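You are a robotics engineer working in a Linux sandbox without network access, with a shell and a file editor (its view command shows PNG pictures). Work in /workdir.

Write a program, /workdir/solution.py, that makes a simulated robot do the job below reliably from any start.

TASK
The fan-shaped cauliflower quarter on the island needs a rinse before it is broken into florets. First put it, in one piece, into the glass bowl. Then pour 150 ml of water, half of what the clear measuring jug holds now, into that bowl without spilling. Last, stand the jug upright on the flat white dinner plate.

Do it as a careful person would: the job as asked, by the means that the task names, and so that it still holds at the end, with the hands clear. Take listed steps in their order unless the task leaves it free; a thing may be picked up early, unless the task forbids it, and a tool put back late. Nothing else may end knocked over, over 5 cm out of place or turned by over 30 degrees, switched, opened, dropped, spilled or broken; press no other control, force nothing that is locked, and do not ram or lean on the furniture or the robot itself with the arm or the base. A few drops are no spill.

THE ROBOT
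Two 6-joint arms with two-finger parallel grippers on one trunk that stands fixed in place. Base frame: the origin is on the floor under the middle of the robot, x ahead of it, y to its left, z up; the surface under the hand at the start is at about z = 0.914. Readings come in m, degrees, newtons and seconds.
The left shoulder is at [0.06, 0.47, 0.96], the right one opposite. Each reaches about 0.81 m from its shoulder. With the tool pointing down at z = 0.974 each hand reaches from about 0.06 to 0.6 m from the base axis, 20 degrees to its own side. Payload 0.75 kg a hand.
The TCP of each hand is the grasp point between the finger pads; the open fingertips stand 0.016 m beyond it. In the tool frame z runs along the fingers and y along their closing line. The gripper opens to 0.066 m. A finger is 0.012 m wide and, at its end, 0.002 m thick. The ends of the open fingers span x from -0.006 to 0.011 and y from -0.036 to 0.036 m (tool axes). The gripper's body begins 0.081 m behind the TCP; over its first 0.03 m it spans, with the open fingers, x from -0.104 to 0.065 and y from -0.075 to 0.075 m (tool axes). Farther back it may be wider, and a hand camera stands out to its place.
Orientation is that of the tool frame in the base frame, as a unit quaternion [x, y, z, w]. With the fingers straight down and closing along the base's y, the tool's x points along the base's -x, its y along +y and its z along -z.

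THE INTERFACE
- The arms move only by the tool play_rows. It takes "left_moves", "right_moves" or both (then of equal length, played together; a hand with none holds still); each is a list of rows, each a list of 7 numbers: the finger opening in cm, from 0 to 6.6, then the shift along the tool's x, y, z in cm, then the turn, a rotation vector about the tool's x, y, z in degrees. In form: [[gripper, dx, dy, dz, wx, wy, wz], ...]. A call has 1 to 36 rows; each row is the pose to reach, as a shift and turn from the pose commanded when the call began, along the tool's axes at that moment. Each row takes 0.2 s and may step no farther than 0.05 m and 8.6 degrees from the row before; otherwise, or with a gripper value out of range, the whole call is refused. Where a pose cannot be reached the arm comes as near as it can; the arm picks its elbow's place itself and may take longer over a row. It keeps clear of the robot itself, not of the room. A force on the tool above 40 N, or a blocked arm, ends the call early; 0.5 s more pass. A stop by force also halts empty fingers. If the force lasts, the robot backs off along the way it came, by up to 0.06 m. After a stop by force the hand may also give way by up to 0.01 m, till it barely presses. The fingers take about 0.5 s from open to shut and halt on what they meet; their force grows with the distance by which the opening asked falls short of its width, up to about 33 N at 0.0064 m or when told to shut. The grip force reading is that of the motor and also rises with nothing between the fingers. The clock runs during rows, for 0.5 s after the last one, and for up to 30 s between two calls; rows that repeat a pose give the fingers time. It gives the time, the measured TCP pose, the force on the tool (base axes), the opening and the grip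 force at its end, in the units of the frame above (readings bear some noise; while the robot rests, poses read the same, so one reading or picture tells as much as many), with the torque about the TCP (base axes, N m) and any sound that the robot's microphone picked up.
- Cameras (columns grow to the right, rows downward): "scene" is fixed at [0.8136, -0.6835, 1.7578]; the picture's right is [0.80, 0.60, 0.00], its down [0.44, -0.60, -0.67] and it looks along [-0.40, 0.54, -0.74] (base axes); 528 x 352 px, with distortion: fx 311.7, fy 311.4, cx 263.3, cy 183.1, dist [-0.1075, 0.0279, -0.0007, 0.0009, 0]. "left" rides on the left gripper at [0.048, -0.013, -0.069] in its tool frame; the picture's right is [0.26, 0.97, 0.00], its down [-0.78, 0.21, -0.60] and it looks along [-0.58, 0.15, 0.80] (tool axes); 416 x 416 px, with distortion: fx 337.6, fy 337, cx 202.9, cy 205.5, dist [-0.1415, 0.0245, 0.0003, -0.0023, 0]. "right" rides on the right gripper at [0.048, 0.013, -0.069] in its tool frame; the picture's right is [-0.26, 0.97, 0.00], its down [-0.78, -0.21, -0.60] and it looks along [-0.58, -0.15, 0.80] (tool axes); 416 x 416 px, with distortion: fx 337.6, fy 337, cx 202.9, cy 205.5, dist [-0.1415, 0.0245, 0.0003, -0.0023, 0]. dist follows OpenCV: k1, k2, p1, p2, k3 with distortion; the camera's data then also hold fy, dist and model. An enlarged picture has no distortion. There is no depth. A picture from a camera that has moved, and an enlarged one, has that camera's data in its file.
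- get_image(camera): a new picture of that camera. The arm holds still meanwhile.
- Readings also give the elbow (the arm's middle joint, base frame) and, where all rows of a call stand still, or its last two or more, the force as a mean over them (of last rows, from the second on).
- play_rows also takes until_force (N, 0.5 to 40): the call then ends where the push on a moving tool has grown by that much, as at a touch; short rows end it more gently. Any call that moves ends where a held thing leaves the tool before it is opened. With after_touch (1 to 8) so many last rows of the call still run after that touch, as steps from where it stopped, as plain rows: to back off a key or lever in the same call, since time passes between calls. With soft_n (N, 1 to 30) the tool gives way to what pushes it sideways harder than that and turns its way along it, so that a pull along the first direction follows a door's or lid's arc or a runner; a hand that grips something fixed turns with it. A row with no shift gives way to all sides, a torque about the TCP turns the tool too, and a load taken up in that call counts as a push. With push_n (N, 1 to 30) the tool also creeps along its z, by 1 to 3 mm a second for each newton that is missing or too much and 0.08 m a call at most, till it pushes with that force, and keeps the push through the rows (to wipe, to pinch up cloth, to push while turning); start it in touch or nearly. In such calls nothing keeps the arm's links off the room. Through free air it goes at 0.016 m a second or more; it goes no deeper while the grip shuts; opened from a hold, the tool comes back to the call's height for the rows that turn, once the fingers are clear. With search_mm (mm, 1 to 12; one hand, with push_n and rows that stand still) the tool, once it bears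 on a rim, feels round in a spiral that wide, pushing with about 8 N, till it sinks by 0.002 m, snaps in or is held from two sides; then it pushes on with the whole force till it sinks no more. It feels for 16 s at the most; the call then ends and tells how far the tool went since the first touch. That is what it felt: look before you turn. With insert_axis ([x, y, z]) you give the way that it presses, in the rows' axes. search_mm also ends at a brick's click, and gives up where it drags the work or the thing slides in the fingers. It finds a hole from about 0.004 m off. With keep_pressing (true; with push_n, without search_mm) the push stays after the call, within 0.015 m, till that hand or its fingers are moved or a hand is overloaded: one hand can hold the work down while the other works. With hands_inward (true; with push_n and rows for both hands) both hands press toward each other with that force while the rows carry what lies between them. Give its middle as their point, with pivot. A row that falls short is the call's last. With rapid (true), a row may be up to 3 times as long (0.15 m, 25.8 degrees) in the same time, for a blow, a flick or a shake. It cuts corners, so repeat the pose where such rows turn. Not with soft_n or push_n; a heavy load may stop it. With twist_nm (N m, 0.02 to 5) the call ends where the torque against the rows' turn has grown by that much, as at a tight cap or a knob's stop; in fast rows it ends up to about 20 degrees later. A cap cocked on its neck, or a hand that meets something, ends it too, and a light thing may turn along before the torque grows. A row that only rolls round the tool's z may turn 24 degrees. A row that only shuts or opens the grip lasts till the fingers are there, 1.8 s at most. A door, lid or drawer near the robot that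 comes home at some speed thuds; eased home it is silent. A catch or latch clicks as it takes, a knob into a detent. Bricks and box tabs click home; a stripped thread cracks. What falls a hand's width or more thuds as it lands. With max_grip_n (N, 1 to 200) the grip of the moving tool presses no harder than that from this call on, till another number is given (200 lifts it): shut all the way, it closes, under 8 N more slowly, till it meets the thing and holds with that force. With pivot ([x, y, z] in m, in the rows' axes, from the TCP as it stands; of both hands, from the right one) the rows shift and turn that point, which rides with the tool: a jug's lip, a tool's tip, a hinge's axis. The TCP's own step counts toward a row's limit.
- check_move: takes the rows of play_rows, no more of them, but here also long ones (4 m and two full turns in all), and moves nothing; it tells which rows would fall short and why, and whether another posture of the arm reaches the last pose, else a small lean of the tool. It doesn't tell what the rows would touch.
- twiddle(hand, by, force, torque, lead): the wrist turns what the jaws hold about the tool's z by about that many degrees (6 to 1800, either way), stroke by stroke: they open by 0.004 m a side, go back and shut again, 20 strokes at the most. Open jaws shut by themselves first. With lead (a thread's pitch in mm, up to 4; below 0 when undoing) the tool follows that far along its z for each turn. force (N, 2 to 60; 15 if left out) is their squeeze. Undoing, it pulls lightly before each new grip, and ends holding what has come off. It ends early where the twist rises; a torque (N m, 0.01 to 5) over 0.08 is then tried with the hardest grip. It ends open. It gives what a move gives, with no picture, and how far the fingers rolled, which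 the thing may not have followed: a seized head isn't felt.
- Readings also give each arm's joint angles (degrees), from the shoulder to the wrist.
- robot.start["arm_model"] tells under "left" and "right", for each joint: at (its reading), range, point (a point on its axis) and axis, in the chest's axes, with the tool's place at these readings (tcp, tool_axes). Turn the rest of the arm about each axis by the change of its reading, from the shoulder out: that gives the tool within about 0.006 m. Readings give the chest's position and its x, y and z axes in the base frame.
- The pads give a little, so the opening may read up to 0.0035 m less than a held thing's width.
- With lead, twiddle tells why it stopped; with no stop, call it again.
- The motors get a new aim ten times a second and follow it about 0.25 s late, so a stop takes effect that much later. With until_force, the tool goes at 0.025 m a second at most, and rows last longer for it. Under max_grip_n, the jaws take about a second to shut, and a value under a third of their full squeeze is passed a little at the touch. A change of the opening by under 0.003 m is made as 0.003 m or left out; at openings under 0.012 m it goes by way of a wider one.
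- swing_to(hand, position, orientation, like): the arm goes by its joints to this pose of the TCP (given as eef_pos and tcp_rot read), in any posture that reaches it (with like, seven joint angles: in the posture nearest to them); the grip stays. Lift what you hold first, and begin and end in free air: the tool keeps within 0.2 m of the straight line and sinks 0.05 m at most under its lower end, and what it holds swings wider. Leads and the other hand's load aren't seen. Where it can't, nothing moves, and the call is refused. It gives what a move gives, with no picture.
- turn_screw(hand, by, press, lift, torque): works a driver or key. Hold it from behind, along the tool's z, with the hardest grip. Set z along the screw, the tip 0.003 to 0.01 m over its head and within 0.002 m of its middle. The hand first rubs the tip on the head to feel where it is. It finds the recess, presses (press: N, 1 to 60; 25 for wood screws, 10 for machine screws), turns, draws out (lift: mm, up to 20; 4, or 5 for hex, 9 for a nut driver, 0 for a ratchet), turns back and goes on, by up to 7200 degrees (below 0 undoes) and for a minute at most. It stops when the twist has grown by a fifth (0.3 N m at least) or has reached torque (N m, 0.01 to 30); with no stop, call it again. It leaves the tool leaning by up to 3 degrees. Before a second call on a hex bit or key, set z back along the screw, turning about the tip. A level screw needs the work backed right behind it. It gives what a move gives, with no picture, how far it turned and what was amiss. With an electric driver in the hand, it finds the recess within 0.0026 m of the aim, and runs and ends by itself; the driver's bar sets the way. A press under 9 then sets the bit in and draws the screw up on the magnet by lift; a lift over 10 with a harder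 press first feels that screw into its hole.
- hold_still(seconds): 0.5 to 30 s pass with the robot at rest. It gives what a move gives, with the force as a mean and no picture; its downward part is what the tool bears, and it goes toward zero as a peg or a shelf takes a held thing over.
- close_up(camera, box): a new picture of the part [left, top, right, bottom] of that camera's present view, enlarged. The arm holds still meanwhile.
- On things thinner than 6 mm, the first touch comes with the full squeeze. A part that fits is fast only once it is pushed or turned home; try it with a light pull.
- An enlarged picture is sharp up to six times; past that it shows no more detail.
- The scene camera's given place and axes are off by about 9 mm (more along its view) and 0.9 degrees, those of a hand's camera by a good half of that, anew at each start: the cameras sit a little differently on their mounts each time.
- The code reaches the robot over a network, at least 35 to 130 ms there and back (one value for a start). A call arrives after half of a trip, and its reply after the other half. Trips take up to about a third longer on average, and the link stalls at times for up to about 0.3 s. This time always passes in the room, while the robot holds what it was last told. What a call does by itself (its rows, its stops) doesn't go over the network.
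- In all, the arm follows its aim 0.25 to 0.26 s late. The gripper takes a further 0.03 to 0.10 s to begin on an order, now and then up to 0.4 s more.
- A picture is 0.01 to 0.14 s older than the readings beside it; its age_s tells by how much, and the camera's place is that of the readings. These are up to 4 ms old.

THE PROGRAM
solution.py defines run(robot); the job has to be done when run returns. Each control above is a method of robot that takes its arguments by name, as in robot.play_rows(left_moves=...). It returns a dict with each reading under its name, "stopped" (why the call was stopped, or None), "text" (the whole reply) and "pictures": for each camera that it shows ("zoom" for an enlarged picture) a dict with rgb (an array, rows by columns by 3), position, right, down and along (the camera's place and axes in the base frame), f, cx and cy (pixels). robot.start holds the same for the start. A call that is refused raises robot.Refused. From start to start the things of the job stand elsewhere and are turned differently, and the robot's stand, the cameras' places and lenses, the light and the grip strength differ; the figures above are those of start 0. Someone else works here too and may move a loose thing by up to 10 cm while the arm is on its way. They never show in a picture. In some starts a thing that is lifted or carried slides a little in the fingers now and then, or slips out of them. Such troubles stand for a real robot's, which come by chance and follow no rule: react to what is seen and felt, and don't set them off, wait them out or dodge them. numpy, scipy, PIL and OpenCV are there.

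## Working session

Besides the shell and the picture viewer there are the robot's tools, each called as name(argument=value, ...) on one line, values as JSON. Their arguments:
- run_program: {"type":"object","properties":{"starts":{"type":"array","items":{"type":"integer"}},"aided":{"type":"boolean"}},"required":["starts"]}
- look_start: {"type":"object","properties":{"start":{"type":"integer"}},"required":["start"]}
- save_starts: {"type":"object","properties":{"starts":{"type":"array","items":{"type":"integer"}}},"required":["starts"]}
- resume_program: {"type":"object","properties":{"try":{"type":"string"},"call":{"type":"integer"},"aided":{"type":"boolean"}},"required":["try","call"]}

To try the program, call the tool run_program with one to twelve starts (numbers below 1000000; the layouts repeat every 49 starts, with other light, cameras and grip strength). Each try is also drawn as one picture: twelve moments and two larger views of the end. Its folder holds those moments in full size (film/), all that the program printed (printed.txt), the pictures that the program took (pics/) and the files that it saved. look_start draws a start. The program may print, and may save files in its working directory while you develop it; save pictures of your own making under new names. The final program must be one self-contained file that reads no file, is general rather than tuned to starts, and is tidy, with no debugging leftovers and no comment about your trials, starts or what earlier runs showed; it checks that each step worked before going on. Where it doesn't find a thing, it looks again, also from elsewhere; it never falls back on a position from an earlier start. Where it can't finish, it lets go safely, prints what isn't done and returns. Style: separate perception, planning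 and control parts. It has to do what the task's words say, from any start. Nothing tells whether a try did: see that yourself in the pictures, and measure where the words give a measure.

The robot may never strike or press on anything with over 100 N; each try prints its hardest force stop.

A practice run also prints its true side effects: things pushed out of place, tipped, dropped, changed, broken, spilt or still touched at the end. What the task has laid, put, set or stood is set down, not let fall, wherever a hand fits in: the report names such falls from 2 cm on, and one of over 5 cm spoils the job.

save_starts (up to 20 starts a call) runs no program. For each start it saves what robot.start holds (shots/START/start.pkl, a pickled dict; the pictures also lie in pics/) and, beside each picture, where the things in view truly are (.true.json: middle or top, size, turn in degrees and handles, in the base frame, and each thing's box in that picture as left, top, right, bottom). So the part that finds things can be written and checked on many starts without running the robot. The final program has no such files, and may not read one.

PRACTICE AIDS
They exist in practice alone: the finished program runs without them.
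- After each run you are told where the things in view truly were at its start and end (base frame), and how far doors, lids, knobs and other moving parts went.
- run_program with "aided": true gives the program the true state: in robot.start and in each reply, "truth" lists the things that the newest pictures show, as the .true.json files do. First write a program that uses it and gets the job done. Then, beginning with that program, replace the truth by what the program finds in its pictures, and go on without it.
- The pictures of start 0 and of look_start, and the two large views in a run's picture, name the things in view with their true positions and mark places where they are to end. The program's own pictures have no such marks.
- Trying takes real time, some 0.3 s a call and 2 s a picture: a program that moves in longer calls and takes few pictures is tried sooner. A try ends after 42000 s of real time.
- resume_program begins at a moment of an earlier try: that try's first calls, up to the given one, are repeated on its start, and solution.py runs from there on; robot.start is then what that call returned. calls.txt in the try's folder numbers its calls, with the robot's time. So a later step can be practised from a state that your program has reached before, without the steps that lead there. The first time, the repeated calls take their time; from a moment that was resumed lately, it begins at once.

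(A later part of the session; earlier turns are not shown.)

```bash
cd /workdir; cat src/h_control.py src/i_workspace.py
```

```text
# ----------------------------------------------------------------------------
# Control: the hands
# ----------------------------------------------------------------------------


class Setback(Exception):
    """A step did not work out; it may be tried again."""


class Halt(Setback):
    """The robot ended a move early."""


class Link:
    """The robot's controls and its newest readings."""

    def __init__(self, robot):
        self.robot, self.readings = robot, dict(robot.start)

    def call(self, control, **arguments):
        try:
            reply = getattr(self.robot, control)(**arguments)
        except self.robot.Refused as refusal:
            raise Setback(f"{control} was refused: {refusal}") from refusal
        self.readings.update(reply)
        return reply


class Hand:
    """One arm. Its joints are soft and stick, so each is aimed past its goal by as much as it was seen to trail."""

    WIDE = 0.066
    # Degrees by which each joint trails as its angle falls and as it rises, with the wrist half a metre out.
    TRAIL = np.array([(-0.2, -2.2, -0.85, -0.4, -0.35, -0.3), (0.2, 0.0, 0.05, 0.3, 0.15, 0.3)])
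    LIFTING = np.array([False, True, True, False, False, False])
    JUG_TRAIL = np.array([(0, -2.0, -0.5, 0, 0, 0), (0, -1.0, -0.35, 0, 0, 0)])

    def __init__(self, link, side):
        self.link, self.side, self.arm = link, side, Arm(side, link.readings)
        self.opening = self.WIDE
        self.home, self.home_posture = self.pose, self.joints
        self.goal = self.aim = self.pose
        self.trail, self.rising = self.TRAIL, np.zeros(6, bool)
        self.track, self.unloaded = [], None

    def reading(self, name):
        return self.link.readings[f"{self.side}_{name}"]

    @property
    def pose(self):
        return pose(Rotation.from_quat(self.reading("tcp_rot")).as_matrix(), self.reading("eef_pos"))

    @property
    def joints(self):
        return np.delete(self.reading("joint angles"), 2)

    @property
    def width(self):
        return self.reading("gripper_width")

    @property
    def loaded(self):
        return self.unloaded is not None

    @property
    def parked(self):
        return gap(self.goal, self.home)[0] < 0.02

    def balls(self):
        return self.arm.balls([self.pose])[0]

    def check(self, reply):
        if reply["stopped"]:
            self.goal = self.aim = self.pose
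            raise Halt(reply["stopped"])

    def play(self, aims, **options):
        for first in range(0, len(aims), 36):
            batch = aims[first:first + 36]
            steps = [inverse(self.aim) @ T for T in batch]
            rows = [[100 * self.opening, *(100 * T[:3, 3]).tolist(), *rotvec(T).tolist()] for T in steps]
            reply = self.link.call("play_rows", **{f"{self.side}_moves": rows}, **options)
            self.aim = batch[-1]
            self.check(reply)

    def leverage(self, T):
        """How much more each joint trails at this pose: the shoulder's share grows with the reach."""
        wrist = backed(T, Arm.HAND)[:3, 3]
        return np.array([1, max(level_distance(wrist, self.arm.shoulder), 0.2) / 0.5, 1, 1, 1, 1])

    def aims(self, path, careful):
        """What to command so that the tool passes through the path.

        When a stretched arm lifts one of shoulder and elbow and lowers the other, their friction reads
        as a great force on the tool. There they move in turn.
        """
        passed, *way = self.arm.way([self.pose] + path, self.joints)
        aims = []
        for T, joints, spare in zip(path, way, self.arm.solve(path)[2]):
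            moves, lifted = np.abs(joints - passed) > 0.06, np.minimum(joints, passed)
            self.rising, passed = np.where(moves, joints > passed, self.rising), np.where(moves, joints, passed)
            stages = [(joints, self.rising)]
            if self.rising[1] != self.rising[2] and spare < 0.5 * careful:
                stages = [(np.where(self.LIFTING, stage, joints), np.where(self.LIFTING, lowering, self.rising))
                          for stage, lowering in ((lifted, False), (lifted, False), (joints, True), (joints, True))]
            for stage, self.rising in stages:
                aims.append(stage + np.choose(self.rising, self.trail) * self.leverage(T))
        return through([self.aim] + self.arm.tool_poses(aims), 0.048, 8.4)[1:]

    def paced(self, path, careful):
        """The path in shorter steps where the arm is stretched."""
        steps = np.interp(self.arm.solve(path)[2] / careful, (0.55, 0.8, 1), (0.003, 0.007, 0.03))
        return [T for A, B, step in zip([self.goal] + path, path, steps) for T in between(A, B, step, 8.0)]

    def follow(self, poses, step=0.03, turn=6.0, rest=1):
        """Move through the poses, by step metres and turn degrees a row, and stay for rest rows.

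        Where a stretched arm is halted by its own friction, it goes on with more care.
        """
        path = through([self.goal] + poses, step, turn)[1:]
        if self.loaded and self.arm.play(self.arm.way([self.pose] + path, self.joints)[1:]) < 0:
            raise Setback(f"the {self.side} wrist cannot turn that far")
        for halts in range(4):
            careful = Arm.EASY_SPARE * (2.0 if halts else 1.0 if self.loaded else 0.5)
            path = self.paced(path, careful)
            aims, self.goal = self.aims(path, careful), poses[-1]
            try:
                self.play(aims + aims[-1:] * rest)
                return self.track.extend(path)
            except Halt as halt:
                passed = int(np.argmin([np.dot(gap(T, self.pose), (1, 0.002)) for T in path]))
                self.track.extend(path[:passed])
                path = path[passed:]
                if halts == 3 or "force" not in str(halt) or self.arm.solve([self.pose])[2][0] > Arm.EASY_SPARE:
                    raise

    def load(self, trail):
        """Begin to carry something under which the joints trail by this much more."""
        self.track, self.unloaded, self.trail = [self.goal], self.trail, self.trail + trail

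    def unload(self):
        if self.loaded:
            self.trail, self.unloaded = self.unloaded, None

    def learn(self):
        """Note how far the joints stayed behind in the last move, which has to have ended in free air."""
        reached, wanted = self.arm.way([self.pose, self.goal], self.joints)
        behind = wanted - reached
        behind[[3, 5]] -= (behind[[3, 5]] - behind[[3, 5]].mean()) * max(0, 1 - abs(wanted[4]) / 20)
        seen = np.clip(np.choose(self.rising, self.trail) + behind / self.leverage(self.goal), -7, 7)
        self.trail = np.array([np.where(self.rising, np.minimum(self.trail[0], seen), seen),
                               np.where(self.rising, seen, np.maximum(self.trail[1], seen))])

    def trim(self, rounds=3, tolerance=0.0015):
        """After a move in free air, correct the aim until the tool is at its goal."""
        for _ in range(rounds):
            distance, angle = gap(self.pose, self.goal)
            if distance > 0.05 or angle > 12:
                raise Setback(f"the {self.side} hand did not get to its goal")
            self.learn()
            if distance < tolerance and angle < 600 * tolerance:
                return
            self.follow([self.goal])

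    def reach(self, T, step=0.015, tolerance=0.0015):
        self.follow([T], step, 5)
        self.trim(tolerance=tolerance)

    def swing(self, T, posture):
        reply = self.link.call("swing_to", hand=self.side, position=T[:3, 3].tolist(),
                               orientation=Rotation.from_matrix(T[:3, :3]).as_quat().tolist(),
                               like=np.insert(posture, 2, 0).tolist())
        self.goal = self.aim = T
        self.check(reply)

    def fingers(self, opening, rows=4, **options):
        self.opening = opening
        self.play([self.aim] * rows, **options)

    def shut(self, force, rows=8):
        self.fingers(0.0, rows, max_grip_n=force)


# ----------------------------------------------------------------------------
# Control: looking around and moving among the things
# ----------------------------------------------------------------------------


class Workspace:
    """The hands, the cameras, and where the things were last seen."""

    MIDDLE, EXTENT = np.array([0.5, 0.0, TABLE]), (0.3, 0.62)
    SURE, ENOUGH, GLIMPSE = 0.5, 0.33, 0.25

    def __init__(self, robot):
        self.link = Link(robot)
        self.hands = {side: Hand(self.link, side) for side in ("left", "right")}
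        self.cameras = Cameras(self.link, self.hands)
        self.things, self.table = {}, None
        self.water = Water()

    @property
    def holder(self):
        return next((hand for hand in self.hands.values() if hand.loaded), None)

    def other(self, hand):
        return self.hands["left" if hand.side == "right" else "right"]

    def travel(self, hand, T, posture):
        """Take an empty hand through free air, moving the other aside if it is in the way."""
        other = self.other(hand)
        legs = free_route(hand.arm, hand.pose, hand.joints, T, posture, self.things, other.balls())
        if legs is None and T is not hand.home and other is not self.holder and not other.parked:
            self.park(other)
            return self.travel(hand, T, posture)
        if legs is None:
            raise Setback(f"the {hand.side} hand has no free way")
        for goal, joints in legs:
            if joints is None:
                hand.follow([goal], rest=0)
            else:
                hand.swing(goal, joints)

    def park(self, hand):
        if not hand.parked:
            self.travel(hand, hand.home, hand.home_posture)

    def stand_off(self, hand, point, distance, choice=0, like=None):
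        """Aim a hand's camera at the point; each further choice looks from another side."""
        options = viewpoints(hand.arm, self.cameras.on_tool[hand.side], point, distance, self.things,
                             self.other(hand).balls(), like)
        for _ in range(choice):
            options = [o for o in options if gap(o[0], options[0][0])[0] > 0.15]
        if not options:
            raise Setback(f"the {hand.side} camera has no clear view")
        self.travel(hand, *options[0])
        hand.follow([options[0][0]], rest=2)

    def outline(self, kind):
        return Jug.filled(self.water.level) if kind is Jug else kind.outline

    def fit(self, kind, view, guess, reach):
        """The agreement and pose of a resting thing within reach of a guess."""
        if kind is Jug:
            return fit_jug(view, self.outline(Jug), guess, reach)
        if kind is Quarter:
            return fit_quarter(view, guess, reach)
        return fit_around(view, kind.outline, [guess], reach)

    def candidates(self, kind, view):
        """Likely places of a thing anywhere in a picture, leaving out those that other things take up."""
        guesses, shape = kind.search(self.MIDDLE + X * 0.3 * (kind is Block), self.water.level)
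        found = scan(view, shape, guesses, self.EXTENT, 0.008 if kind is Quarter else 0.005, 12)
        return [T for _, T in found if self.has_room(kind, T)]

    def has_room(self, kind, T):
        return all(level_distance(T[:3, 3], U[:3, 3]) > 0.7 * (kind.SOLID[0] + other.SOLID[0])
                   for other, U in without(self.things, kind).items() if {kind, other} != {Jug, Plate})

    def enlarged(self, camera, kind, T):
        return self.cameras.view(camera, kind.middle(T), kind.SIZE + 0.04)

    def search(self, camera, kind):
        """Fits of a thing at the likely places in a camera's picture."""
        for place in self.candidates(kind, self.cameras.view(camera))[:3]:
            guess = pose(self.things.get(kind, np.eye(4))[:3, :3], place[:3, 3])
            yield self.fit(kind, self.enlarged(camera, kind, guess), guess, 0.035)

    def scene_fits(self, kind):
        if kind in self.things:
            yield self.fit(kind, self.enlarged("scene", kind, self.things[kind]), self.things[kind], 0.035)
        yield from self.search("scene", kind)

    def all_fits(self, kind):
        """Fits of a thing, from the quickest look to the most thorough."""
        yield from self.scene_fits(kind)
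        for hand in self.hands.values():
            if hand is not self.holder:
                side = np.sign(hand.arm.shoulder[1])
                point = self.things[kind][:3, 3] if kind in self.things else self.MIDDLE + Y * side * 0.15
                self.stand_off(hand, point, 0.45)
                yield from self.search(hand.side, kind)
                self.park(hand)
        yield from self.search("scene", kind)

    def note(self, kind, fits, enough):
        """Note a thing's place from the first sure fit or else the best one; False if none is good enough."""
        best = (0.0, None)
        for fit in fits:
            best = max(best, fit, key=lambda f: f[0])
            if best[0] > self.SURE:
                break
        if best[0] >= enough:
            self.things[kind] = kind.resting(best[1])
        return best[0] >= enough

    def recheck(self, kind):
        """Note where a resting thing is now, if the scene camera can tell."""
        self.note(kind, self.scene_fits(kind), self.ENOUGH + 0.1)

    def locate(self, kind):
        """Find a resting thing anew, and note where it is."""
        if not self.note(kind, self.all_fits(kind), self.ENOUGH):
            raise Setback(f"the {kind.__name__.lower()} is nowhere to be seen")
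        return self.things[kind]

    def survey(self):
        for kind in (Bowl, Plate, Quarter, Jug):
            self.locate(kind)
        view = self.cameras.view("scene")
        for guess in self.candidates(Block, view)[:1]:
            self.things[Block] = Block.resting(fit_near(view, Block.outline, guess, 3)[1])
        self.table = table_outline(view, np.array([T[:2, 3] for T in self.things.values()]))

    def shift(self, by):
        """Move all that is known, and what the scene camera will see, so that it agrees with a hand's readings."""
        self.cameras.scene_shift += by
        self.things = {kind: shifted(T, by) for kind, T in self.things.items()}
        self.table = np.float32(self.table + by[:2])

    def register(self, kind, T):
        """Note that a hand sees the thing at T, and make the scene camera agree."""
        known = self.things[kind]
        score, seen = fit_around(self.enlarged("scene", kind, known), self.outline(kind), [known], 0.02)
        if score > self.ENOUGH + 0.1 and level_distance(T[:3, 3], seen[:3, 3]) < 0.06:
            self.shift((T - seen)[:3, 3] * (1, 1, 0))
        self.things[kind] = kind.resting(T)

    def gauge(self):
        """Note how much water the standing jug holds, if the scene camera can tell."""
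        known = self.things[Jug]
        view = self.enlarged("scene", Jug, known)
        score, volume = water_in(view, fit_around(view, self.outline(Jug), [known], 0.02)[1], *self.water.bounds())
        if score > self.SURE:
            self.water.note(volume)

    def compare(self, camera, expected, reference):
        """One camera's Sighting of the held jug, placed by what it sees of a resting reference thing."""
        known = self.things[reference]
        if not all(self.cameras.faces(camera, p) for p in (Jug.middle(expected), reference.middle(known))):
            return UNSEEN
        score, base = fit_around(self.enlarged(camera, reference, known), reference.outline, [known], 0.05)
        if score < self.ENOUGH:
            return UNSEEN
        view = self.enlarged(camera, Jug, expected)
        view.pose = pose(place=known[:3, 3]) @ inverse(upright_turn(base)) @ pose(place=-base[:3, 3]) @ view.pose
        view.doubt = (0.0, 0.3)
        seen = sight_held_jug(view, expected, *self.water.bounds())
        return seen._replace(score=min(score + 0.1, seen.score))

    def relate(self, expected, reference, with_water):
        """A Sighting of the held jug among the resting things: from the scene camera, or else from the other hand."""
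        def clarity(seen):
            return min(seen.score, seen.water_score - 0.1) if with_water else seen.score

        self.recheck(reference)
        best, observer = self.compare("scene", expected, reference), self.other(self.holder)
        for choice in range(2):
            if clarity(best) < self.ENOUGH + 0.1:
                with contextlib.suppress(Setback):
                    self.stand_off(observer, Jug.middle(expected), 0.42, choice)
                    best = max(best, self.compare(observer.side, expected, reference), key=clarity)
        if clarity(best) < self.ENOUGH:
            raise Setback("the jug is not to be seen well in the hand")
        return best
```

```bash
cd /workdir; cat src/e_find.py src/ee_cameras.py src/d_shapes.py
```

```text
# ----------------------------------------------------------------------------
# Perception: finding things in a picture
# ----------------------------------------------------------------------------


def camera_mount_error(view, tool):
    """The correction, in the tool frame, that puts the open fingers where their camera sees them."""
    fits = [align(view, finger_outline, lambda x: tool @ pose(place=x + guess), [0.005] * 3, 10)
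            for guess in itertools.product((-0.005, 0, 0.005), (-0.003, 0.003), (0,))]
    return inverse(max(fits, key=lambda T: agreement(view, finger_outline, T))) @ tool


def fit_near(view, shape, T, width=8, shift=0.02, rise=0.0, spin=15.0, lean=0.0):
    """The agreement and pose of a thing near T, seen by a camera whose place and tilt are a little off."""
    def placed(x):
        near = turned(shifted(T, x[:3]), x[3:6], T[:3, 3] + x[:3])
        skewed = turned(near, (x[6], x[7], 0), view.eye)
        return shifted(skewed, (near - skewed)[:3, 3] * (1, 1, 0))

    height, tilt = view.doubt
    fitted = align(view, shape, placed, [shift, shift, np.hypot(height, rise), lean, lean, spin, tilt, tilt], width)
    return agreement(view, shape, fitted), fitted


def fit_around(view, shape, guesses, reach, rise=0.0, **freedom):
    """Like fit_near, for a thing that lies within reach of one of the guesses."""
    distance = np.linalg.norm(guesses[0][:3, 3] - view.eye)
    sway = np.hypot(np.hypot(view.doubt[0], rise), distance * np.radians(view.doubt[1]))
    heights = (0, -1.3 * sway, 1.3 * sway) if sway > 0.03 * distance else (0,)
    step = max(6 / view.scale(guesses[0][:3, 3]), reach / 16)
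    found = scan(view, shape, [shifted(T, Z * h) for T in guesses for h in heights], reach, step, 6)
    starts = [T for _, T in found] + guesses[:1]
    return max((fit_near(view, shape, T, 10, rise=rise, **freedom) for T in starts), key=lambda fit: fit[0])


def nudge(view, shape, T, point, reach):
    """The agreement and pose of a thing near the camera, whose turn is known and whose point is within reach."""
    def fit(start):
        U = align(view, shape, lambda x: turned(shifted(start, x[:3]), x[3:], apply(start, point) + x[:3]),
                  [0.006] * 3 + [1.5] * 3, 4)
        return agreement(view, shape, U), U

    heights = np.arange(-0.6, 0.61, 0.2) * reach
    found = scan(view, shape, [shifted(T, Z * h) for h in heights], reach, 0.002, 12)
    return max((fit(U) for _, U in found + [(0, T)]),
               key=lambda f: f[0] - 0.04 * (np.linalg.norm(apply(f[1], point) - apply(T, point)) / reach) ** 2)


def fit_quarter(view, guess, reach):
    """Like fit_around, for a quarter in either resting pose; it looks alike in both, so the guessed one is favoured."""
    fits = [fit_around(view, Quarter.outline, spins(Quarter.resting(pose(turn, guess[:3, 3])), range(0, 360, 15)),
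                       reach, lean=1.0) for turn in (np.eye(3), Quarter.PROPPED)]
    return max(fits, key=lambda fit: fit[0] + 0.08 * (Quarter.propped(fit[1]) == Quarter.propped(guess)))


def fit_jug(view, shape, guess, reach):
    """Like fit_around, for a jug that may be turned any way: its body first, then its handle."""
    fit = fit_around(view, shape, spins(guess, range(0, 360, 30)), reach)
    ways = spins(fit[1], range(0, 360, 2))
    scores = []
    for T in ways:
        sides = Jug.BAR.tube(apply(inverse(T), view.eye), Y, *Jug.BAR_SECTION)
        scores.append(np.mean(np.min([view.edge_profiles(*side.seen(view, T), LINE, 2).max(axis=1)
                                      for side in sides], axis=0)))
    peaks = np.where(scores >= ndimage.maximum_filter1d(scores, 11, mode="wrap"), scores, 0)
    fits = [fit_near(view, shape, ways[i], 3, spin=3) for i in np.argsort(-peaks)[:3]]
    return max(fits + [fit], key=lambda f: f[0])


def water_in(view, T, least, most):
    """The agreement and the millilitres of the water in the jug at T, which is about upright."""
    level = inverse(upright_turn(T)) @ T

    def surface(height):
        return Jug.shore(height), pose(level[:3, :3], apply(T, Z * height))

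    heights = np.arange(Jug.level(least), Jug.level(most), 0.0007)
    best = heights[np.argmax([agreement(view, *surface(h), slack=2) for h in heights])]
    shape, flat = surface(best)
    top = align(view, shape, lambda x: turned(shifted(flat, T[:3, 2] * x[0]), (x[1], x[2], 0), flat[:3, 3]),
                [0.003, 1, 1], 4)
    base = align(view, Jug.bottom, lambda x: shifted(T, T[:3, 2] * x[0]), [0.001], 2)
    volume = Jug.volume(apply(inverse(base), top[:3, 3])[2])
    return agreement(view, shape, top) * (least < volume < most), volume


Sighting = collections.namedtuple("Sighting", "score pose water_score volume eye")
UNSEEN = Sighting(0.0, None, 0.0, None, None)


def sight_held_jug(view, guess, least, most):
    """A Sighting of the jug near the guess. It is sought with water in it, as the shore may pass for the base."""
    freedom, sightings = dict(rise=0.025, lean=6.0, spin=6.0), []
    for volume in np.arange(most - 60, least + 20, -55):
        rough = fit_around(view, Jug.with_shore(Jug.level(volume)), [guess], 0.045, **freedom)[1]
        score, T = fit_near(view, Jug.outline, rough, 4, **freedom)
        sightings.append(Sighting(score, T, *water_in(view, T, least, most), view.eye))
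    return max(sightings, key=lambda seen: seen.score + 0.5 * seen.water_score)


def table_outline(view, feet):
    """The corners of the table's top: the wood around the feet of the things that stand on it."""
    cell = 0.01
    axes = [np.arange(low - 0.3, high + 0.3, cell) for low, high in zip(feet.min(axis=0), feet.max(axis=0))]
    grid = np.stack(np.broadcast_arrays(axes[0][:, None], axes[1], TABLE), -1)
    pixels = view.project(grid)
    colour = view.sample(pixels)
    among = np.zeros(grid.shape[:2], np.uint8)
    cv2.fillConvexPoly(among, cv2.convexHull(((feet - grid[0, 0, :2]) / cell)[:, ::-1].astype(np.int32)), 1)
    warmth = colour[..., 0] - colour[..., 2]
    bare = (among > 0) & (warmth > np.median(warmth[among > 0]) - 0.1)
    off = colour - np.median(colour[bare & (colour[..., 1] >= np.median(colour[bare][:, 1]))], axis=0)
    wood = (np.abs(off.mean(axis=2)) < 0.2) & (np.ptp(off, axis=2) < 0.2) & view.shows(pixels)
    labels = ndimage.label(ndimage.binary_opening(wood, iterations=2))[0]
    top = np.isin(labels, labels[among > 0]) & (labels > 0)
    return cv2.convexHull(np.vstack([grid[top][:, :2], feet]).astype(np.float32))


def paleness(view, centre, radius):
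    """The share of a level disc that shows cauliflower white instead of wood or glass."""
    points = np.vstack([centre + heading(np.arange(0, 360, 15.0)) * r for r in np.linspace(0.2, 1, 5) * radius])
    pixels = view.project(points)
    colour = view.sample(pixels[None])[0]
    wood = np.median(view.sample(view.project(centre + heading(np.arange(0, 360, 5.0)) * 0.13)[None])[0], axis=0)
    shown = view.shows(pixels)
    return np.sum(((colour - wood) @ PALE > 0.15) & shown) / max(shown.sum(), 0.5 * len(points))


class Cameras:
    """Takes pictures and gives them as Views in the frame in which the hands move."""

    def __init__(self, link, hands):
        self.link, self.hands = link, hands
        self.scene_shift = np.zeros(3)
        self.wide = {name: View(picture) for name, picture in link.readings["pictures"].items()}
        self.scene = self.wide["scene"].pose
        self.mount_error = {side: camera_mount_error(self.wide[side], hand.pose) for side, hand in hands.items()}
        self.on_tool = {side: self.mount_error[side] @ inverse(hand.pose) @ self.wide[side].pose
                        for side, hand in hands.items()}

    def present(self, camera):
        """A View that has the camera's present pose."""
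        self.wide[camera].pose = (shifted(self.scene, self.scene_shift) if camera == "scene"
                                  else self.hands[camera].pose @ self.on_tool[camera])
        return self.wide[camera]

    def faces(self, camera, point):
        wide = self.present(camera)
        return wide.frames(wide.project(point), 15)

    def box(self, camera, point, radius):
        """The part of the camera's picture that shows a ball around the point."""
        wide = self.present(camera)
        half = wide.size / wide.size[1] * np.clip(radius * wide.scale(point), wide.size[1] / 12, wide.size[1] / 2)
        middle = np.clip(wide.project(point), half, wide.size - half)
        return np.concatenate([middle - half, middle + half]).astype(int).tolist()

    def view(self, camera, point=None, radius=None):
        """A new picture, enlarged around the point if one is given."""
        if point is None:
            picture = self.link.call("get_image", camera=camera)["pictures"][camera]
        else:
            picture = self.link.call("close_up", camera=camera, box=self.box(camera, point, radius))["pictures"]["zoom"]
        if camera == "scene":
            view = View(picture)
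            view.pose = shifted(view.pose, self.scene_shift)
        else:
            view, tool = View(picture, (0.005, 3.0)), self.hands[camera].pose
            view.pose = tool @ self.mount_error[camera] @ inverse(tool) @ view.pose
            for corners in finger_solids(self.hands[camera].width):
                view.hide_solid(apply(tool, corners))
        for hand in self.hands.values():
            if hand.side != camera:
                view.hide_arm(hand.balls())
        return view


# ----------------------------------------------------------------------------
# Perception: the shapes of the things
# ----------------------------------------------------------------------------


def finger_outline(_eye):
    """The open fingers as their own camera sees them (tool frame)."""
    corners = np.array([(10.7, 42.9, 0), (8.3, 32.9, 16), (-3, 33.5, 16), (-9.7, 33.5, -25)]) / 1000
    return [Curve.through(corners * (1, side, 1), np.array([0.003, side * 0.037, 0]), DARK, 0.0012)
            for side in (-1, 1)]


def finger_solids(opening):
    """The corners of the two fingers (tool frame)."""
    corners = np.array([(8.3, 0, 16), (-3, 0, 16), (-9.7, 0, -25), (-14, 0, -50), (10.7, 10, 0), (15, 26, -26),
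                        (5, 40, -50)]) / 1000
    return [(corners + Y * opening / 2) * (1, side, 1) for side in (-1, 1)]


class Thing:
    """A kind of thing: its outline, the cone that covers it (SOLID) and the ball that shows all of it (SIZE)."""

    SOLID = SIZE = None

    @classmethod
    def resting(cls, T):
        """The pose on the table that is nearest to T."""
        return standing(T[:3, 3])

    @classmethod
    def middle(cls, T):
        return apply(T, Z * cls.SOLID[2] / 2)

    @classmethod
    def search(cls, place, _level):
        """The poses and the outline with which to look for it in a wide picture."""
        return [standing(place)], cls.outline


class Quarter(Thing):
    """The cauliflower quarter about its centre of mass, lying on its curd.

    Two fan-shaped cut faces and the flat coring cut between them, over a round curd.
    It also rests propped on its broad end, with the floret at its narrow end raised.
    """

    HEIGHT = 0.038
    PROPPED, PROPPED_HEIGHT = rotation((50.1, 18.2, -0.6)), 0.047
    SOLID = (0.06, 0.065, 0.12)
    SIZE = 0.08
    RIMS = [np.array(rim) / 1000 for rim in (
        [(48, -31, 40), (56, -32, 29), (62, -30, 18), (65, -24, 7), (66, -17, -3), (61, -4, -11),
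         (57, 6, -15), (51, 16, -16), (45, 20, -12), (44, 26, -17), (41, 32, -20), (29, 46, -16),
         (20, 53, -11), (12, 57, -3), (7, 56, 6), (0, 65, 8), (-9, 73, 12), (-15, 73, 21), (-23, 69, 36)],
        [(-23, 69, 36), (-30, 68, 29), (-36, 65, 22), (-41, 57, 15), (-45, 47, 9), (-44, 38, 8),
         (-50, 37, 3), (-54, 32, -3), (-57, 21, -9), (-60, 12, -13), (-58, 2, -13), (-55, -3, -11),
         (-57, -10, -14), (-55, -24, -15), (-50, -37, -12), (-43, -48, -7), (-35, -51, 1),
         (-30, -57, 5), (-21, -60, 14), (-13, -59, 22), (-9, -55, 27)],
        [(-9, -55, 27), (0, -53, 29), (10, -47, 32), (20, -45, 34), (29, -41, 36), (41, -39, 38),
         (48, -31, 40)])]
    NORMALS = unit([(0.717, 0.520, 0.464), (-0.714, -0.130, 0.688), (-0.181, -0.093, 0.979)])
    OFFSETS = np.array([0.0370, 0.0323, 0.0335])
    CURD = np.array([
        (15, -29, -35), (-22, 22, -33), (-20, -19, -38), (6, 31, -33), (-29, -36, -31), (16, -48, 2),
        (-36, 14, -32), (-33, -55, -6), (-37, 56, 5), (22, -50, 14), (-40, 20, -28), (25, 32, -29),
        (-4, 60, -6), (-46, -38, -20), (-7, 5, -38), (-48, -13, -23), (28, 41, -22)]) / 1000
    POINTS = np.vstack([CURD] + RIMS)
    RIM_CURVES = [Curve.through(rim, rim.mean(axis=0), PALE) for rim in RIMS]

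    @classmethod
    def propped(cls, T):
        return tilt_of(T) > 25

    @classmethod
    def resting(cls, T):
        return pose(T[:3, :3], (*T[:2, 3], TABLE + (cls.PROPPED_HEIGHT if cls.propped(T) else cls.HEIGHT)))

    @classmethod
    def middle(cls, T):
        return T[:3, 3]

    @classmethod
    def search(cls, place, _level):
        return [T for turn in (np.eye(3), cls.PROPPED)
                for T in spins(cls.resting(pose(turn, place)), range(0, 360, 30))], cls.outline

    @classmethod
    def outline(cls, eye):
        facing = (cls.NORMALS @ eye - cls.OFFSETS) / np.linalg.norm(eye) > 0.1
        curves = list(itertools.compress(cls.RIM_CURVES, facing))
        for fan, rim in zip(facing, cls.RIMS[:2]):
            if fan != facing[2]:
                curves.append(Curve.through(rim[[0, -1]], np.zeros(3), PALE))
        if facing[0] and facing[2]:
            curves.append(Curve.through(cls.RIMS[0][[0, -1]], np.zeros(3), LINE))
        local = apply(inverse(frame(-eye, np.roll(eye, 1) + X, eye)), cls.POINTS)
        hull = cv2.convexHull((local[:, :2] / local[:, 2:]).astype(np.float32), returnPoints=False).ravel()
        on_seen_rim = np.concatenate([np.zeros(len(cls.CURD), bool)]
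                                     + [np.full(len(rim), f) for rim, f in zip(cls.RIMS, facing)])
        for pair in zip(hull, np.roll(hull, 1)):
            ends = cls.POINTS[list(pair)]
            if not on_seen_rim[list(pair)].all() and np.linalg.norm(ends[0] - ends[1]) < 0.08:
                curves.append(Curve.through(ends, np.zeros(3), PALE, 0.005))
        return curves


class Bowl(Thing):
    """The glass bowl about the middle of its foot: a thick rim above a foot ring."""

    RIM, FOOT = Curve.ring(0.0993, 0.091, PALE), Curve.ring(0.0444, 0.0048, PALE, 36)
    INSIDE = ((0.0, 0.04, 0.055, 0.068, 0.081, 0.093), (0.009, 0.009, 0.017, 0.032, 0.058, 0.094))
    SOLID = (0.075, 0.106, 0.1)
    SIZE = 0.11

    @classmethod
    def outline(cls, eye):
        return cls.RIM.tube(eye, Z, 0.0028, 0.006) + cls.FOOT.tube(eye, Z, 0.0005, 0.0068)


class Plate(Thing):
    FLOOR, FLOOR_RADIUS = 0.008, 0.077
    EDGES = [Curve.ring(0.135, 0.024, PALE, 90), Curve.ring(FLOOR_RADIUS, 0.0064, LINE, 24)]
    SOLID = (0.135, 0.135, 0.026)
    SIZE = 0.14

    @classmethod
    def outline(cls, _eye):
        return cls.EDGES


class Block(Thing):
    """The round chopping block, which only has to be kept clear of."""

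    EDGES = [Curve.ring(0.202, 0.079, LINE, 120)]
    SOLID = (0.205, 0.205, 0.082)
    SIZE = 0.21

    @classmethod
    def outline(cls, _eye):
        return cls.EDGES


class Jug(Thing):
    """The measuring jug about the middle of its base, with x towards the handle."""

    FOOT, TOP, HEIGHT = 0.0517, 0.060, 0.1434
    LIP = np.array([-0.0723, 0, HEIGHT])
    HANDLE = 0.0965
    FLOOR, BORE, FLARE = 0.0024, 0.049, 0.042
    SOLID = (0.053, 0.065, 0.145)
    SIZE = 0.1
    RIM = Curve.ring(TOP + 0.0123 * np.exp(-((np.arange(72) * 5 - 180) / 16) ** 2), HEIGHT, LINE)
    BAR = Curve.through([(TOP, 0, 0.1286)]
                        + [(0.0794 + 0.018 * np.sin(a), 0, 0.1104 + 0.018 * np.cos(a))
                           for a in np.radians(np.arange(0, 91, 15))]
                        + [(0.0946, 0, 0.031)], np.zeros(3), LINE, 0.004)
    BAR_SECTION = (0.0094, 0.005)
    BALLS = np.array([(*(heading(a) * r + Z * z), 0.01) for a in range(0, 360, 30)
                      for r, z in ((0.042, 0.01), (0.044, 0.04), (0.046, 0.07), (0.05, 0.134))]
                     + [(0.095, 0, 0.04, 0.01), (0.095, 0, 0.08, 0.01), (-0.062, 0, 0.134, 0.01)])

    @classmethod
    def resting(cls, T):
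        return standing(T[:3, 3], yaw_of(T))

    @classmethod
    def search(cls, place, level):
        rim = Curve.ring(cls.TOP, cls.HEIGHT, LINE, 48)
        return [standing(place)], lambda eye: [rim] + cls.walls(eye) + cls.water(eye, level)

    @classmethod
    def bottom(cls, eye):
        """The near edges of the base and of the floor inside; the far ones are bent by the water."""
        rings = Curve.ring(cls.FOOT, 0.001, LINE), Curve.ring(cls.BORE, cls.FLOOR, LINE)
        return [ring.part(ring.outward @ unit(eye * (1, 1, 0)) > least) for ring, least in zip(rings, (0, 0.35))]

    @classmethod
    def walls(cls, eye):
        slope = (cls.TOP - cls.FOOT) / cls.HEIGHT
        aside = np.degrees(np.arccos(np.clip((cls.FOOT + slope * eye[2]) / np.hypot(*eye[:2]), -1, 1)))
        return cls.bottom(eye) + [Curve.through([heading(bearing(eye) + s * aside) * (cls.FOOT + slope * z) + Z * z
                                                 for z in (0, 0.115)], Z * 0.05, LINE, 0.005) for s in (-1, 1)]

    @classmethod
    def outline(cls, eye):
        return [cls.RIM] + cls.walls(eye) + cls.BAR.tube(eye, Y, *cls.BAR_SECTION)

    @classmethod
    def water(cls, eye, level):
        """The darker band that the water's side shows: its upper edge and its near lower edge."""
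        top = Curve.ring(cls.BORE + cls.FLARE * (level - cls.FLOOR), level, DARK)
        near = top.outward @ unit(eye * (1, 1, 0))
        return [top.part(np.abs(near) > 0.35, Z), Curve.ring(cls.BORE, cls.FLOOR, DARK).part(near > 0.35, -Z)]

    @classmethod
    def shore(cls, level, middle=0.0):
        """The outline of the line, with its middle this high, where water of this depth meets the near and far wall."""
        ring = Curve.ring(cls.BORE + cls.FLARE * (level - cls.FLOOR), middle, LINE)
        return lambda eye: [ring.part(np.abs(ring.outward @ unit(eye * (1, 1, 0))) > 0.35)]

    @classmethod
    def with_shore(cls, level):
        shore = cls.shore(level, level)
        return lambda eye: cls.outline(eye) + shore(eye)

    @classmethod
    def filled(cls, level):
        return lambda eye: cls.outline(eye) + cls.water(eye, level)

    @classmethod
    def volume(cls, level):
        """The millilitres in the upright jug at this height of the water's surface."""
        depth = level - cls.FLOOR
        return float(np.pi * (cls.BORE + cls.FLARE * depth / 2) ** 2 * depth * 1e6)

    @classmethod
    def level(cls, volume):
        levels = np.linspace(cls.FLOOR, cls.HEIGHT, 50)
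        return float(np.interp(volume, [cls.volume(h) for h in levels], levels))
```

```bash
cd /workdir; cat src/f_arm.py; cat dev/dbg.py; cat dev/x3.py dev/mkd.sh dev/lg.sh
```

```text
# ----------------------------------------------------------------------------
# Planning: reach and clearance
# ----------------------------------------------------------------------------


class Arm:
    """Closed-form kinematics of one arm, and the room that it takes up."""

    UPPER, FOREARM, HAND = np.hypot(0.3, 0.06), 0.3, 0.2
    CRANK = np.arctan2(0.06, 0.3)
    # With less reach to spare than this, a loaded arm may read its own friction as a great force.
    EASY_SPARE = 0.12
    # Balls (x, y, z, radius) that cover the gripper, in the tool frame.
    BALLS = np.array([(0, 0.025, 0, 0.012), (0, -0.025, 0, 0.012), (0, 0.032, -0.035, 0.018),
                      (0, -0.032, -0.035, 0.018), (0, 0.042, -0.07, 0.025), (0, -0.042, -0.07, 0.025),
                      (0, 0.045, -0.098, 0.032), (0, -0.045, -0.098, 0.032), (0.043, 0, -0.085, 0.022),
                      (-0.075, 0, -0.1, 0.032), (0, 0, -0.115, 0.042), (0, 0, -0.16, 0.04),
                      (0, 0, -0.2, 0.04)])

    def __init__(self, side, start):
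        model = start["arm_model"][side]
        self.side = side
        self.shoulder = np.add(start["chest position"], model["point"][1])
        self.signs = np.array([-1, 1, 1, -1, 1, -1] if side == "left" else [1] * 6)
        self.low, self.high = np.delete(np.array(model["range"], float), 2, axis=0).T

    def solve(self, poses):
        """For each pose: the joint angles (wrist bent forward), the elbow and the reach to spare."""
        poses = np.asarray(poses)
        wrist = poses[:, :3, 3] - self.HAND * poses[:, :3, 2] - self.shoulder
        span = np.linalg.norm(wrist, axis=1)
        spare = self.UPPER + self.FOREARM - span
        span = np.clip(span, 0.05, self.UPPER + self.FOREARM - 1e-5)
        swivel = np.arctan2(wrist[:, 1], wrist[:, 0])
        lean = (np.arctan2(np.hypot(wrist[:, 0], wrist[:, 1]), wrist[:, 2])
                - np.arccos((self.UPPER ** 2 + span ** 2 - self.FOREARM ** 2) / (2 * self.UPPER * span)))
        bend = np.arccos((span ** 2 - self.UPPER ** 2 - self.FOREARM ** 2) / (2 * self.UPPER * self.FOREARM))
        forearm = Rotation.from_euler("ZY", np.column_stack([swivel, lean + bend])).as_matrix()
        M = forearm.transpose(0, 2, 1) @ poses[:, :3, :3]
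        joints = np.column_stack([swivel, lean - self.CRANK, bend + self.CRANK,
                                  np.arctan2(M[:, 1, 2], M[:, 0, 2]), np.arccos(np.clip(M[:, 2, 2], -1, 1)),
                                  np.arctan2(M[:, 2, 1], -M[:, 2, 0])])
        elbow = self.shoulder + self.UPPER * (np.sin(lean)[:, None] * heading(np.degrees(swivel))
                                              + np.cos(lean)[:, None] * Z)
        return np.degrees(joints) * self.signs, elbow, spare

    def tool_poses(self, joints):
        swivel, lean, bend, *wrist = np.radians(np.asarray(joints) * self.signs).T
        upper, forearm = (Rotation.from_euler("ZY", np.column_stack([swivel, a]))
                          for a in (lean + self.CRANK, lean + bend))
        turns = (forearm * Rotation.from_euler("ZYZ", np.column_stack(wrist))).as_matrix()
        places = (self.shoulder + upper.apply(Z * self.UPPER) + forearm.apply(Z * self.FOREARM)
                  + turns[:, :, 2] * self.HAND)
        return [pose(R, p) for R, p in zip(turns, places)]

    def postures(self, poses):
        """The two ways in which the wrist can follow the poses, as joint angles."""
        joints = self.solve(poses)[0]
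        for way in (joints, joints * (1, 1, 1, 1, -1, 1) + (0, 0, 0, 180, 0, 180)):
            way = way.copy()
            way[0] = wrap(way[0])
            yield np.unwrap(way, period=360, axis=0)

    def way(self, poses, now):
        """The joint angles along the poses for an arm that begins near the angles now."""
        return min(self.postures(poses), key=lambda way: np.abs(way[0] - now).sum())

    def play(self, way):
        """The degrees by which the joints stay clear of their stops."""
        return np.minimum(way - self.low, self.high - way).min()

    def strain(self, poses, now=None, loaded=False):
        """How awkward a path is (inf if it cannot be followed), and the posture to begin it in."""
        spare = self.solve(poses)[2].min()
        cost = penalty(spare, 0.008, 0.06)
        if loaded:
            cost = 3 * penalty(spare, 0.012, self.EASY_SPARE) + 12 * penalty(spare, 0.012, 0.07)
        ways = list(self.postures(poses)) if now is None else [self.way(poses, now)]
        costs = [penalty(self.play(way), 5, 30) + 0.3 * penalty(np.abs(way[:, 4]).min(), 5 if loaded else -1, 15)
                 + 0.1 * np.abs(way[:, 3]).max() / 180 for way in ways]
        return cost + min(costs), ways[int(np.argmin(costs))][0]

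    def balls(self, poses):
        """Balls that cover the gripper and the forearm at each pose."""
        poses = np.asarray(poses)
        hand = placed_balls(poses, self.BALLS)
        wrist, elbow = hand[:, -1:], np.insert(self.solve(poses)[1], 3, 0.04, axis=1)[:, None]
        return np.concatenate([hand, wrist + (elbow - wrist) * np.linspace(0.2, 1, 5)[:, None]], axis=1)


def penalty(room, least, ample):
    """0 with ample room, rising to 1 with the least room, inf below that."""
    return np.inf if room < least else max(0.0, (ample - room) / (ample - least)) ** 2


def placed_balls(poses, balls):
    poses = np.asarray(poses)
    centres = balls[:, :3] @ poses[:, :3, :3].transpose(0, 2, 1) + poses[:, None, :3, 3]
    return np.concatenate([centres, np.broadcast_to(balls[:, 3:], centres.shape[:2] + (1,))], axis=2)


def clearance(balls, things):
    """The least gap between the balls and the things ({kind: pose}), each taken as a cone on the table."""
    x, y, z, radius = np.reshape(balls, (-1, 4)).T[:, :, None]
    cx, cy, foot, top, height = np.array([(*T[:2, 3], *kind.SOLID) for kind, T in things.items()]).T
    beside = np.hypot(x - cx, y - cy) - foot - (top - foot) * np.clip((z - TABLE) / height, 0, 1)
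    above = z - TABLE - height
    outside = np.hypot(np.maximum(beside, 0), np.maximum(above, 0))
    return float(np.min(outside + np.minimum(np.maximum(beside, above), 0) - radius))


def separation(balls, others):
    a, b = np.reshape(balls, (-1, 1, 4)), np.reshape(others, (1, -1, 4))
    return float(np.min(np.linalg.norm(a[..., :3] - b[..., :3], axis=2) - a[..., 3] - b[..., 3]))


def without(things, kind):
    return {k: T for k, T in things.items() if k is not kind}


def tool_cost(arm, poses, things, now=None, loaded=False):
    """The cost of taking the tool along the poses (inf if it cannot be done), and the posture to begin in."""
    cost, posture = arm.strain(poses, now, loaded)
    if np.isfinite(cost):
        cost += penalty(clearance(arm.balls(poses), things), 0.012, 0.045)
    return cost, posture


def free_route(arm, start, now, goal, posture, things, other_arm):
    """Legs through free air to a goal in a given posture: (pose, None) goes straight, (pose, joints) swings."""
    def room(poses):
        balls = arm.balls(poses)
        return min(clearance(balls, things), separation(balls, other_arm) - 0.02,
                   np.min(balls[..., 2] - balls[..., 3]) - TABLE)

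    def straight(A, B, joints):
        """The joints at the end of a straight move; None if it is blocked or comes nearer to things than its ends."""
        path = through([A, B], 0.02, 5)
        way, spare = arm.way(path, joints), arm.solve(path)[2]
        followed = (spare.min() > min(0.002, spare[0] - 0.001) and arm.play(way) > min(0, arm.play(way[0]) - 1)
                    and np.abs(np.diff(way, axis=0)).max() < 30)
        return way[-1] if followed and room(path) > min(0.035, room([A]) - 0.005, room([B]) - 0.005) else None

    def exits(T, joints):
        """Short moves from a pose, upwards and towards the shoulder: (length, pose, joints)."""
        inwards = unit((arm.shoulder - T[:3, 3]) * (1, 1, 0))
        for length, way in itertools.product(np.arange(0.04, 0.25, 0.04), (Z + 0.4 * inwards, 0.5 * Z + inwards)):
            U = shifted(T, length * way)
            if (end := straight(T, U, joints)) is not None:
                yield length, U, end
        yield 0.0, T, joints

    end = straight(start, goal, now) if gap(start, goal)[0] < 0.15 else None
    if end is not None and np.abs(end - posture).max() < 30:
        return [(goal, None)]
    pairs = sorted(itertools.product(exits(start, now), exits(goal, posture)), key=lambda p: p[0][0] + p[1][0])
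    for margin, ((up, A, first), (down, B, last)) in itertools.product((0.045, 0.025), pairs):
        if room(arm.tool_poses(np.linspace(first, last, 30))) > margin:
            return [(A, None)] * bool(up) + [(B, last)] + [(goal, None)] * bool(down)
    return None


def viewpoints(arm, camera, point, distance, things, other_arm, like=None):
    """Tool poses, with postures, from which the hand's camera has a clear view of the point; best first.

    Postures near the one to be like are favoured.
    """
    options, outward = [], bearing(point - arm.shoulder)
    favoured, weight = (outward, 0.0013) if like is None else (bearing(arm.tool_poses([like])[0][:3, 2]), 0.01)
    for aside, pitch, far in itertools.product(range(-90, 91, 15), (65, 75, 85), (1.0, 1.25, 1.6)):
        T = aimed(outward + aside, pitch, np.zeros(3))
        eye = T @ camera @ pose(rotation(X * 7))
        T = shifted(T, point - eye[:3, 3] - distance * far * eye[:3, 2])
        cost, posture = arm.strain([T], like)
        balls = arm.balls([T])
        sight = np.insert(point - np.outer(np.linspace(0.02, distance * far, 12), eye[:3, 2]), 3, 0, axis=1)
        cost += (penalty(clearance(balls, things), 0.035, 0.07) + penalty(separation(balls, other_arm), 0.07, 0.14)
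                 + 2 * penalty(separation(sight, other_arm), -0.05, 0.07) + 0.5 * (far - 1))
        cost += 0.02 * abs(pitch - 75) + weight * abs(wrap(outward + aside - favoured))
        if np.isfinite(cost):
            options.append((cost, T, posture))
    return [option[1:] for option in sorted(options, key=lambda option: option[0])]




# ======== debug hooks (dev only) ========
import time as _time, traceback as _tb, pickle as _pk
_S = {'n': 0, 'truth': None, 'space': None, 'k': 0}
_log = open('log.txt', 'w')
def L(*a, show=False):
    s = ' '.join(str(x) for x in a); _log.write(f"[{_S['n']}] {s}\n"); _log.flush()
    if show: print(f"[{_S['n']}]", s)
def mm(v): return (np.asarray(v) * 1000).round().astype(int).tolist()
def tr(name):
    for t in _S['truth'] or []:
        if name in t['name']: return (t['centre'], t['yaw'], t['tilt'], t['foot_top_z'][0])
def desc(T): return f"{T[:3,3].round(3).tolist()} yaw {yaw_of(T):.0f} tilt {tilt_of(T):.1f}"
def _wrap(cls, name):
    def deco(f):
        old = getattr(cls, name)
        setattr(cls, name, lambda self, *a, **k: f(old, self, *a, **k))
    return deco
@_wrap(Link, 'call')
def _(old, self, control, **a):
    r = old(self, control, **a); _S['n'] += 1
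    if r.get('truth'): _S['truth'] = r['truth']
    if r.get('stopped'): L('STOP', r['stopped'][:200]); 'force' in r['stopped'] or print(_S['n'], r['stopped'][11:60])
    return r
@_wrap(Cameras, 'view')
def _(old, self, camera, *a):
    v = old(self, camera, *a); v.tag = f"{_S['n']:03d}{camera[0]}"
    _pk.dump(dict(pose=v.pose, focal=v.focal, centre=v.centre, lens=v.lens, doubt=v.doubt, png=cv2.imencode('.png', v.rgb)[1], hidden=np.packbits(v.hidden), truth=_S['truth'], extra={k: (h.pose, h.width, h.joints) for k, h in self.hands.items()}), open(f'v{v.tag}.pkl', 'wb'))
    return v
def _dump(view, shape, T, score):
    if not hasattr(view, 'im') or view.im.shape != view.rgb.shape:
        view.im = view.rgb[:, :, ::-1].copy(); view.im[view.hidden, 0] = 120; view.row = 0
    for c in outline_of(shape, view, T):
        for u, v in np.round(c.seen(view, T)[0]).astype(int):
            if 0 <= u < view.im.shape[1] and 0 <= v < view.im.shape[0]: view.im[v:v + 2, u:u + 2] = (0, 0, 255)
    view.row += 1; cv2.putText(view.im, f'{score:.2f}', (3, 14 + 14 * view.row), 0, .45, (0, 255, 0), 1)
    cv2.imwrite(f'o{view.tag}.jpg', view.im)
_depth = [0]
def _fitter(name, shape_of):
    old = globals()[name]
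    def f(view, *a, **k):
        _depth[0] += 1
        try: r = old(view, *a, **k)
        finally: _depth[0] -= 1
        if not _depth[0] and hasattr(view, 'tag'):
            g = a[0] if name == 'fit_quarter' else a[1]; g = g[0] if isinstance(g, list) else g
            shape = shape_of(a); _dump(view, shape, r[1], r[0]); L('  fit', view.tag, getattr(shape, '__qualname__', '').split('.')[0], f'{r[0]:.2f}', desc(r[1]), 'd', mm((r[1] - g)[:3, 3]), rotvec(r[1] @ inverse(g)).round(1).tolist())
            _pk.dump((name, g, r), open(f'f{view.tag}_{view.row}.pkl', 'wb'))
        return r
    globals()[name] = f
for _n in ('fit_near', 'fit_around', 'fit_jug', 'nudge'): _fitter(_n, lambda a: a[0])
_fitter('fit_quarter', lambda a: Quarter.outline)
_shj = sight_held_jug
def sight_held_jug(view, g, *a):
    _depth[0] += 1
    try: r = _shj(view, g, *a)
    finally: _depth[0] -= 1
    _dump(view, Jug.with_shore(Jug.level(r.volume)), r.pose, r.score); _pk.dump(('held', g, (r.score, r.pose), view.pose, a), open(f'f{view.tag}_{view.row}.pkl', 'wb')); L('  level', view.tag, f'{r.score:.2f} {r.water_score:.2f} {r.volume:.0f} ml'); return r
@_wrap(Water, 'note')
def _(old, self, left):
    old(self, left); L(f'  water {left:.0f} goal {self.goal:.0f}'); _S.setdefault('ml', []).append(('' if _S['space'].holder else 't') + f'{left:.0f}')
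_pl = paleness
def paleness(*a):
    r = _pl(*a); L('  pale', round(r, 2)); return r
def _step(cls, name, show=False):
    @_wrap(cls, name)
    def _(old, self, *a, **k):
        L(name, '...'); _S['space'] = self if isinstance(self, Workspace) else self.space
        if name != 'let_go': _S['trace'] = {'prop_up': 'quarter', 'set_down': 'jug'}.get(name)
        try: r = old(self, *a, **k)
        except Setback as e: L(name, 'SETBACK', str(e)[:120], show=False); raise
        sp = self if isinstance(self, Workspace) else self.space; h = sp.holder or getattr(self, 'hand', None)
        L(name, 'ok', f"t={sp.link.readings['time']:.0f}", '' if h is None else f"w={h.width} g={h.reading('grip_force')} err={mm((h.pose - h.goal)[:3, 3])} F={np.linalg.norm(h.reading('contact_force')):.0f} q={h.joints.round().tolist()}", r if isinstance(r, (float, bool, np.bool_)) else '', tr('quarter' if cls is QuarterJob else 'jug'), show=show)
        return r
for _n in ('step', 'done', 'prop_up', 'pinch', 'bring_over_bowl', 'lower', 'move_into_bowl', 'recover'): _step(QuarterJob, _n)
for _n in ('step', 'done', 'take', 'turn', 'lift', 'carry', 'close_in', 'tilt', 'set_down', 'let_go', 'recover'): _step(JugJob, _n)
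_step(Workspace, 'survey')
@_wrap(JugJob, 'plan')
def _(old, self, *a):
    c = old(self, *a); L('plan', c.grip.arm.side, 'handle' if c.grip.carries else 'rim', c.side, desc(c.path[-1]), 'h', round(c.path[1][2, 3] - TABLE, 2)); return c
@_wrap(Water, 'next_tilt')
def _(old, self):
    r = old(self); L(f'left {self.left:.0f} goal {self.goal:.0f} next {r:.1f}'); return r
@_wrap(Link, 'call')
def _(old, self, control, **a):
    r = old(self, control, **a)
    if control == 'hold_still' and a['seconds'] > 3: L('  still', tr('jug'))
    elif control == 'play_rows' and _S.get('trace'):
        h = _S['space'].hands['left' if 'left_moves' in a else 'right']; L('   >', tr(_S['trace']), 'err', mm((h.pose - h.goal)[:3, 3]))
    return r
@_wrap(QuarterJob, 'choose_hand')
def _(old, self, Q, m):
    r = old(self, Q, m); L('choose', m.__name__, r[0].side, round(gap(r[1], getattr(m, 'STRAIGHT', r[1]))[1])); return r
@_wrap(JugJob, 'adjust')
def _(old, self, seen, point, limit):
    sp = self.space; exp = self.hand.pose @ inverse(self.held); s0 = sp.cameras.scene_shift.copy(); r = old(self, seen, point, limit); J = self.hand.pose @ inverse(self.held); ref = Bowl if np.any(point) else Plate
    e = ''
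    if _S['truth']:
        t, b = tr('jug'), tr('bowl' if ref is Bowl else 'plate')
        e = f"err {mm(apply(J, (.012, 0, .072)) - sp.things[ref][:3, 3] * (1, 1, 0) - t[0] + np.multiply(b[0], (1, 1, 0)))} z seen/fk {mm([apply(T, (.012, 0, .072))[2] - t[0][2] for T in (seen.pose, exp)])} yaw {wrap(yaw_of(seen.pose) - t[1]):.0f} tilt {tilt_of(seen.pose):.1f}/{t[2]}"
    L('  REL', f"{seen.score:.2f} slid {self.slid*1000:.0f} {e} chg {rotvec(inverse(exp) @ seen.pose).round(1).tolist()} shift {mm(sp.cameras.scene_shift - s0)[:2]} w {self.hand.width}")
    return r
@_wrap(JugJob, 'shut_at')
def _(old, self, tool, *a):
    r = old(self, tool, *a); L('  width', r, 'at', mm(self.hand.pose[:3, 3]), tr('jug')); return r
_data = open('data.pkl', 'wb')
@_wrap(Hand, 'check')
def _(old, self, reply):
    _pk.dump(dict(n=_S['n'], side=self.side, aim=self.aim, goal=self.goal, pose=self.pose, q=self.joints, f=self.reading('contact_force'), m=self.reading('wrist_torque'), w=self.width, g=self.reading('grip_force'), held=_S['space'].holder is self, stop=reply['stopped'], text=reply['text'], trail=self.trail, truth=_S['truth']), _data); _data.flush()
    return old(self, reply)
_run = run
def run(robot):
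    _S['truth'] = robot.start.get('truth')
    try: _run(robot); _end()
    except Exception: L(_tb.format_exc()); L(_tb.format_exc().strip().split('\n')[-1][:150], show=True)
def _end():
    sp = _S['space']; sp.locate(Jug); sp.gauge(); print('ml', *_S.get('ml', []), f'goal {sp.water.goal:.0f}')
@_wrap(JugJob, 'inspect')
def _(old, self, hand, carry):
    r = old(self, hand, carry); t = tr('jug')
    if t: L('  inspect err', mm((self.space.things[Jug][:3, 3] - t[0] + .012 * heading(t[1]))[:2]), round(wrap(yaw_of(self.space.things[Jug]) - t[1])), 'from', mm(apply(inverse(r @ carry.grip.tool), hand.pose[:3, 3])), round(gap(r @ carry.grip.tool, hand.pose)[1]), t)
    return r
def run(robot):
    _S['truth'] = robot.start.get('truth')
    try:
        space = Workspace(robot); space.survey(); job = JugJob(space); print(job.complete()); _end()
    except Exception: L(_tb.format_exc()); L(_tb.format_exc().strip().split('\n')[-1][:150], show=True)
#!/bin/bash
cd /workdir; LC_ALL=C; cat $(ls src/*.py | LC_ALL=C sort) dev/dbg.py $1 > solution.py; python3 -c "import ast;exec(open('solution.py').read().split('# ======== debug')[0])"
#!/bin/bash
# lg.sh run_start from_call [to_call]
awk -v a=$2 -v b=${3:-9999} '/^\[/{n=substr($1,2)+0; if(n>=a&&n<=b && $0!~/\.\.\.$/ && $0!~/Traceback/) print}' /workdir/runs/$1/log.txt | sed 's/, /,/g; s/  */ /g' | cut -c1-190
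```

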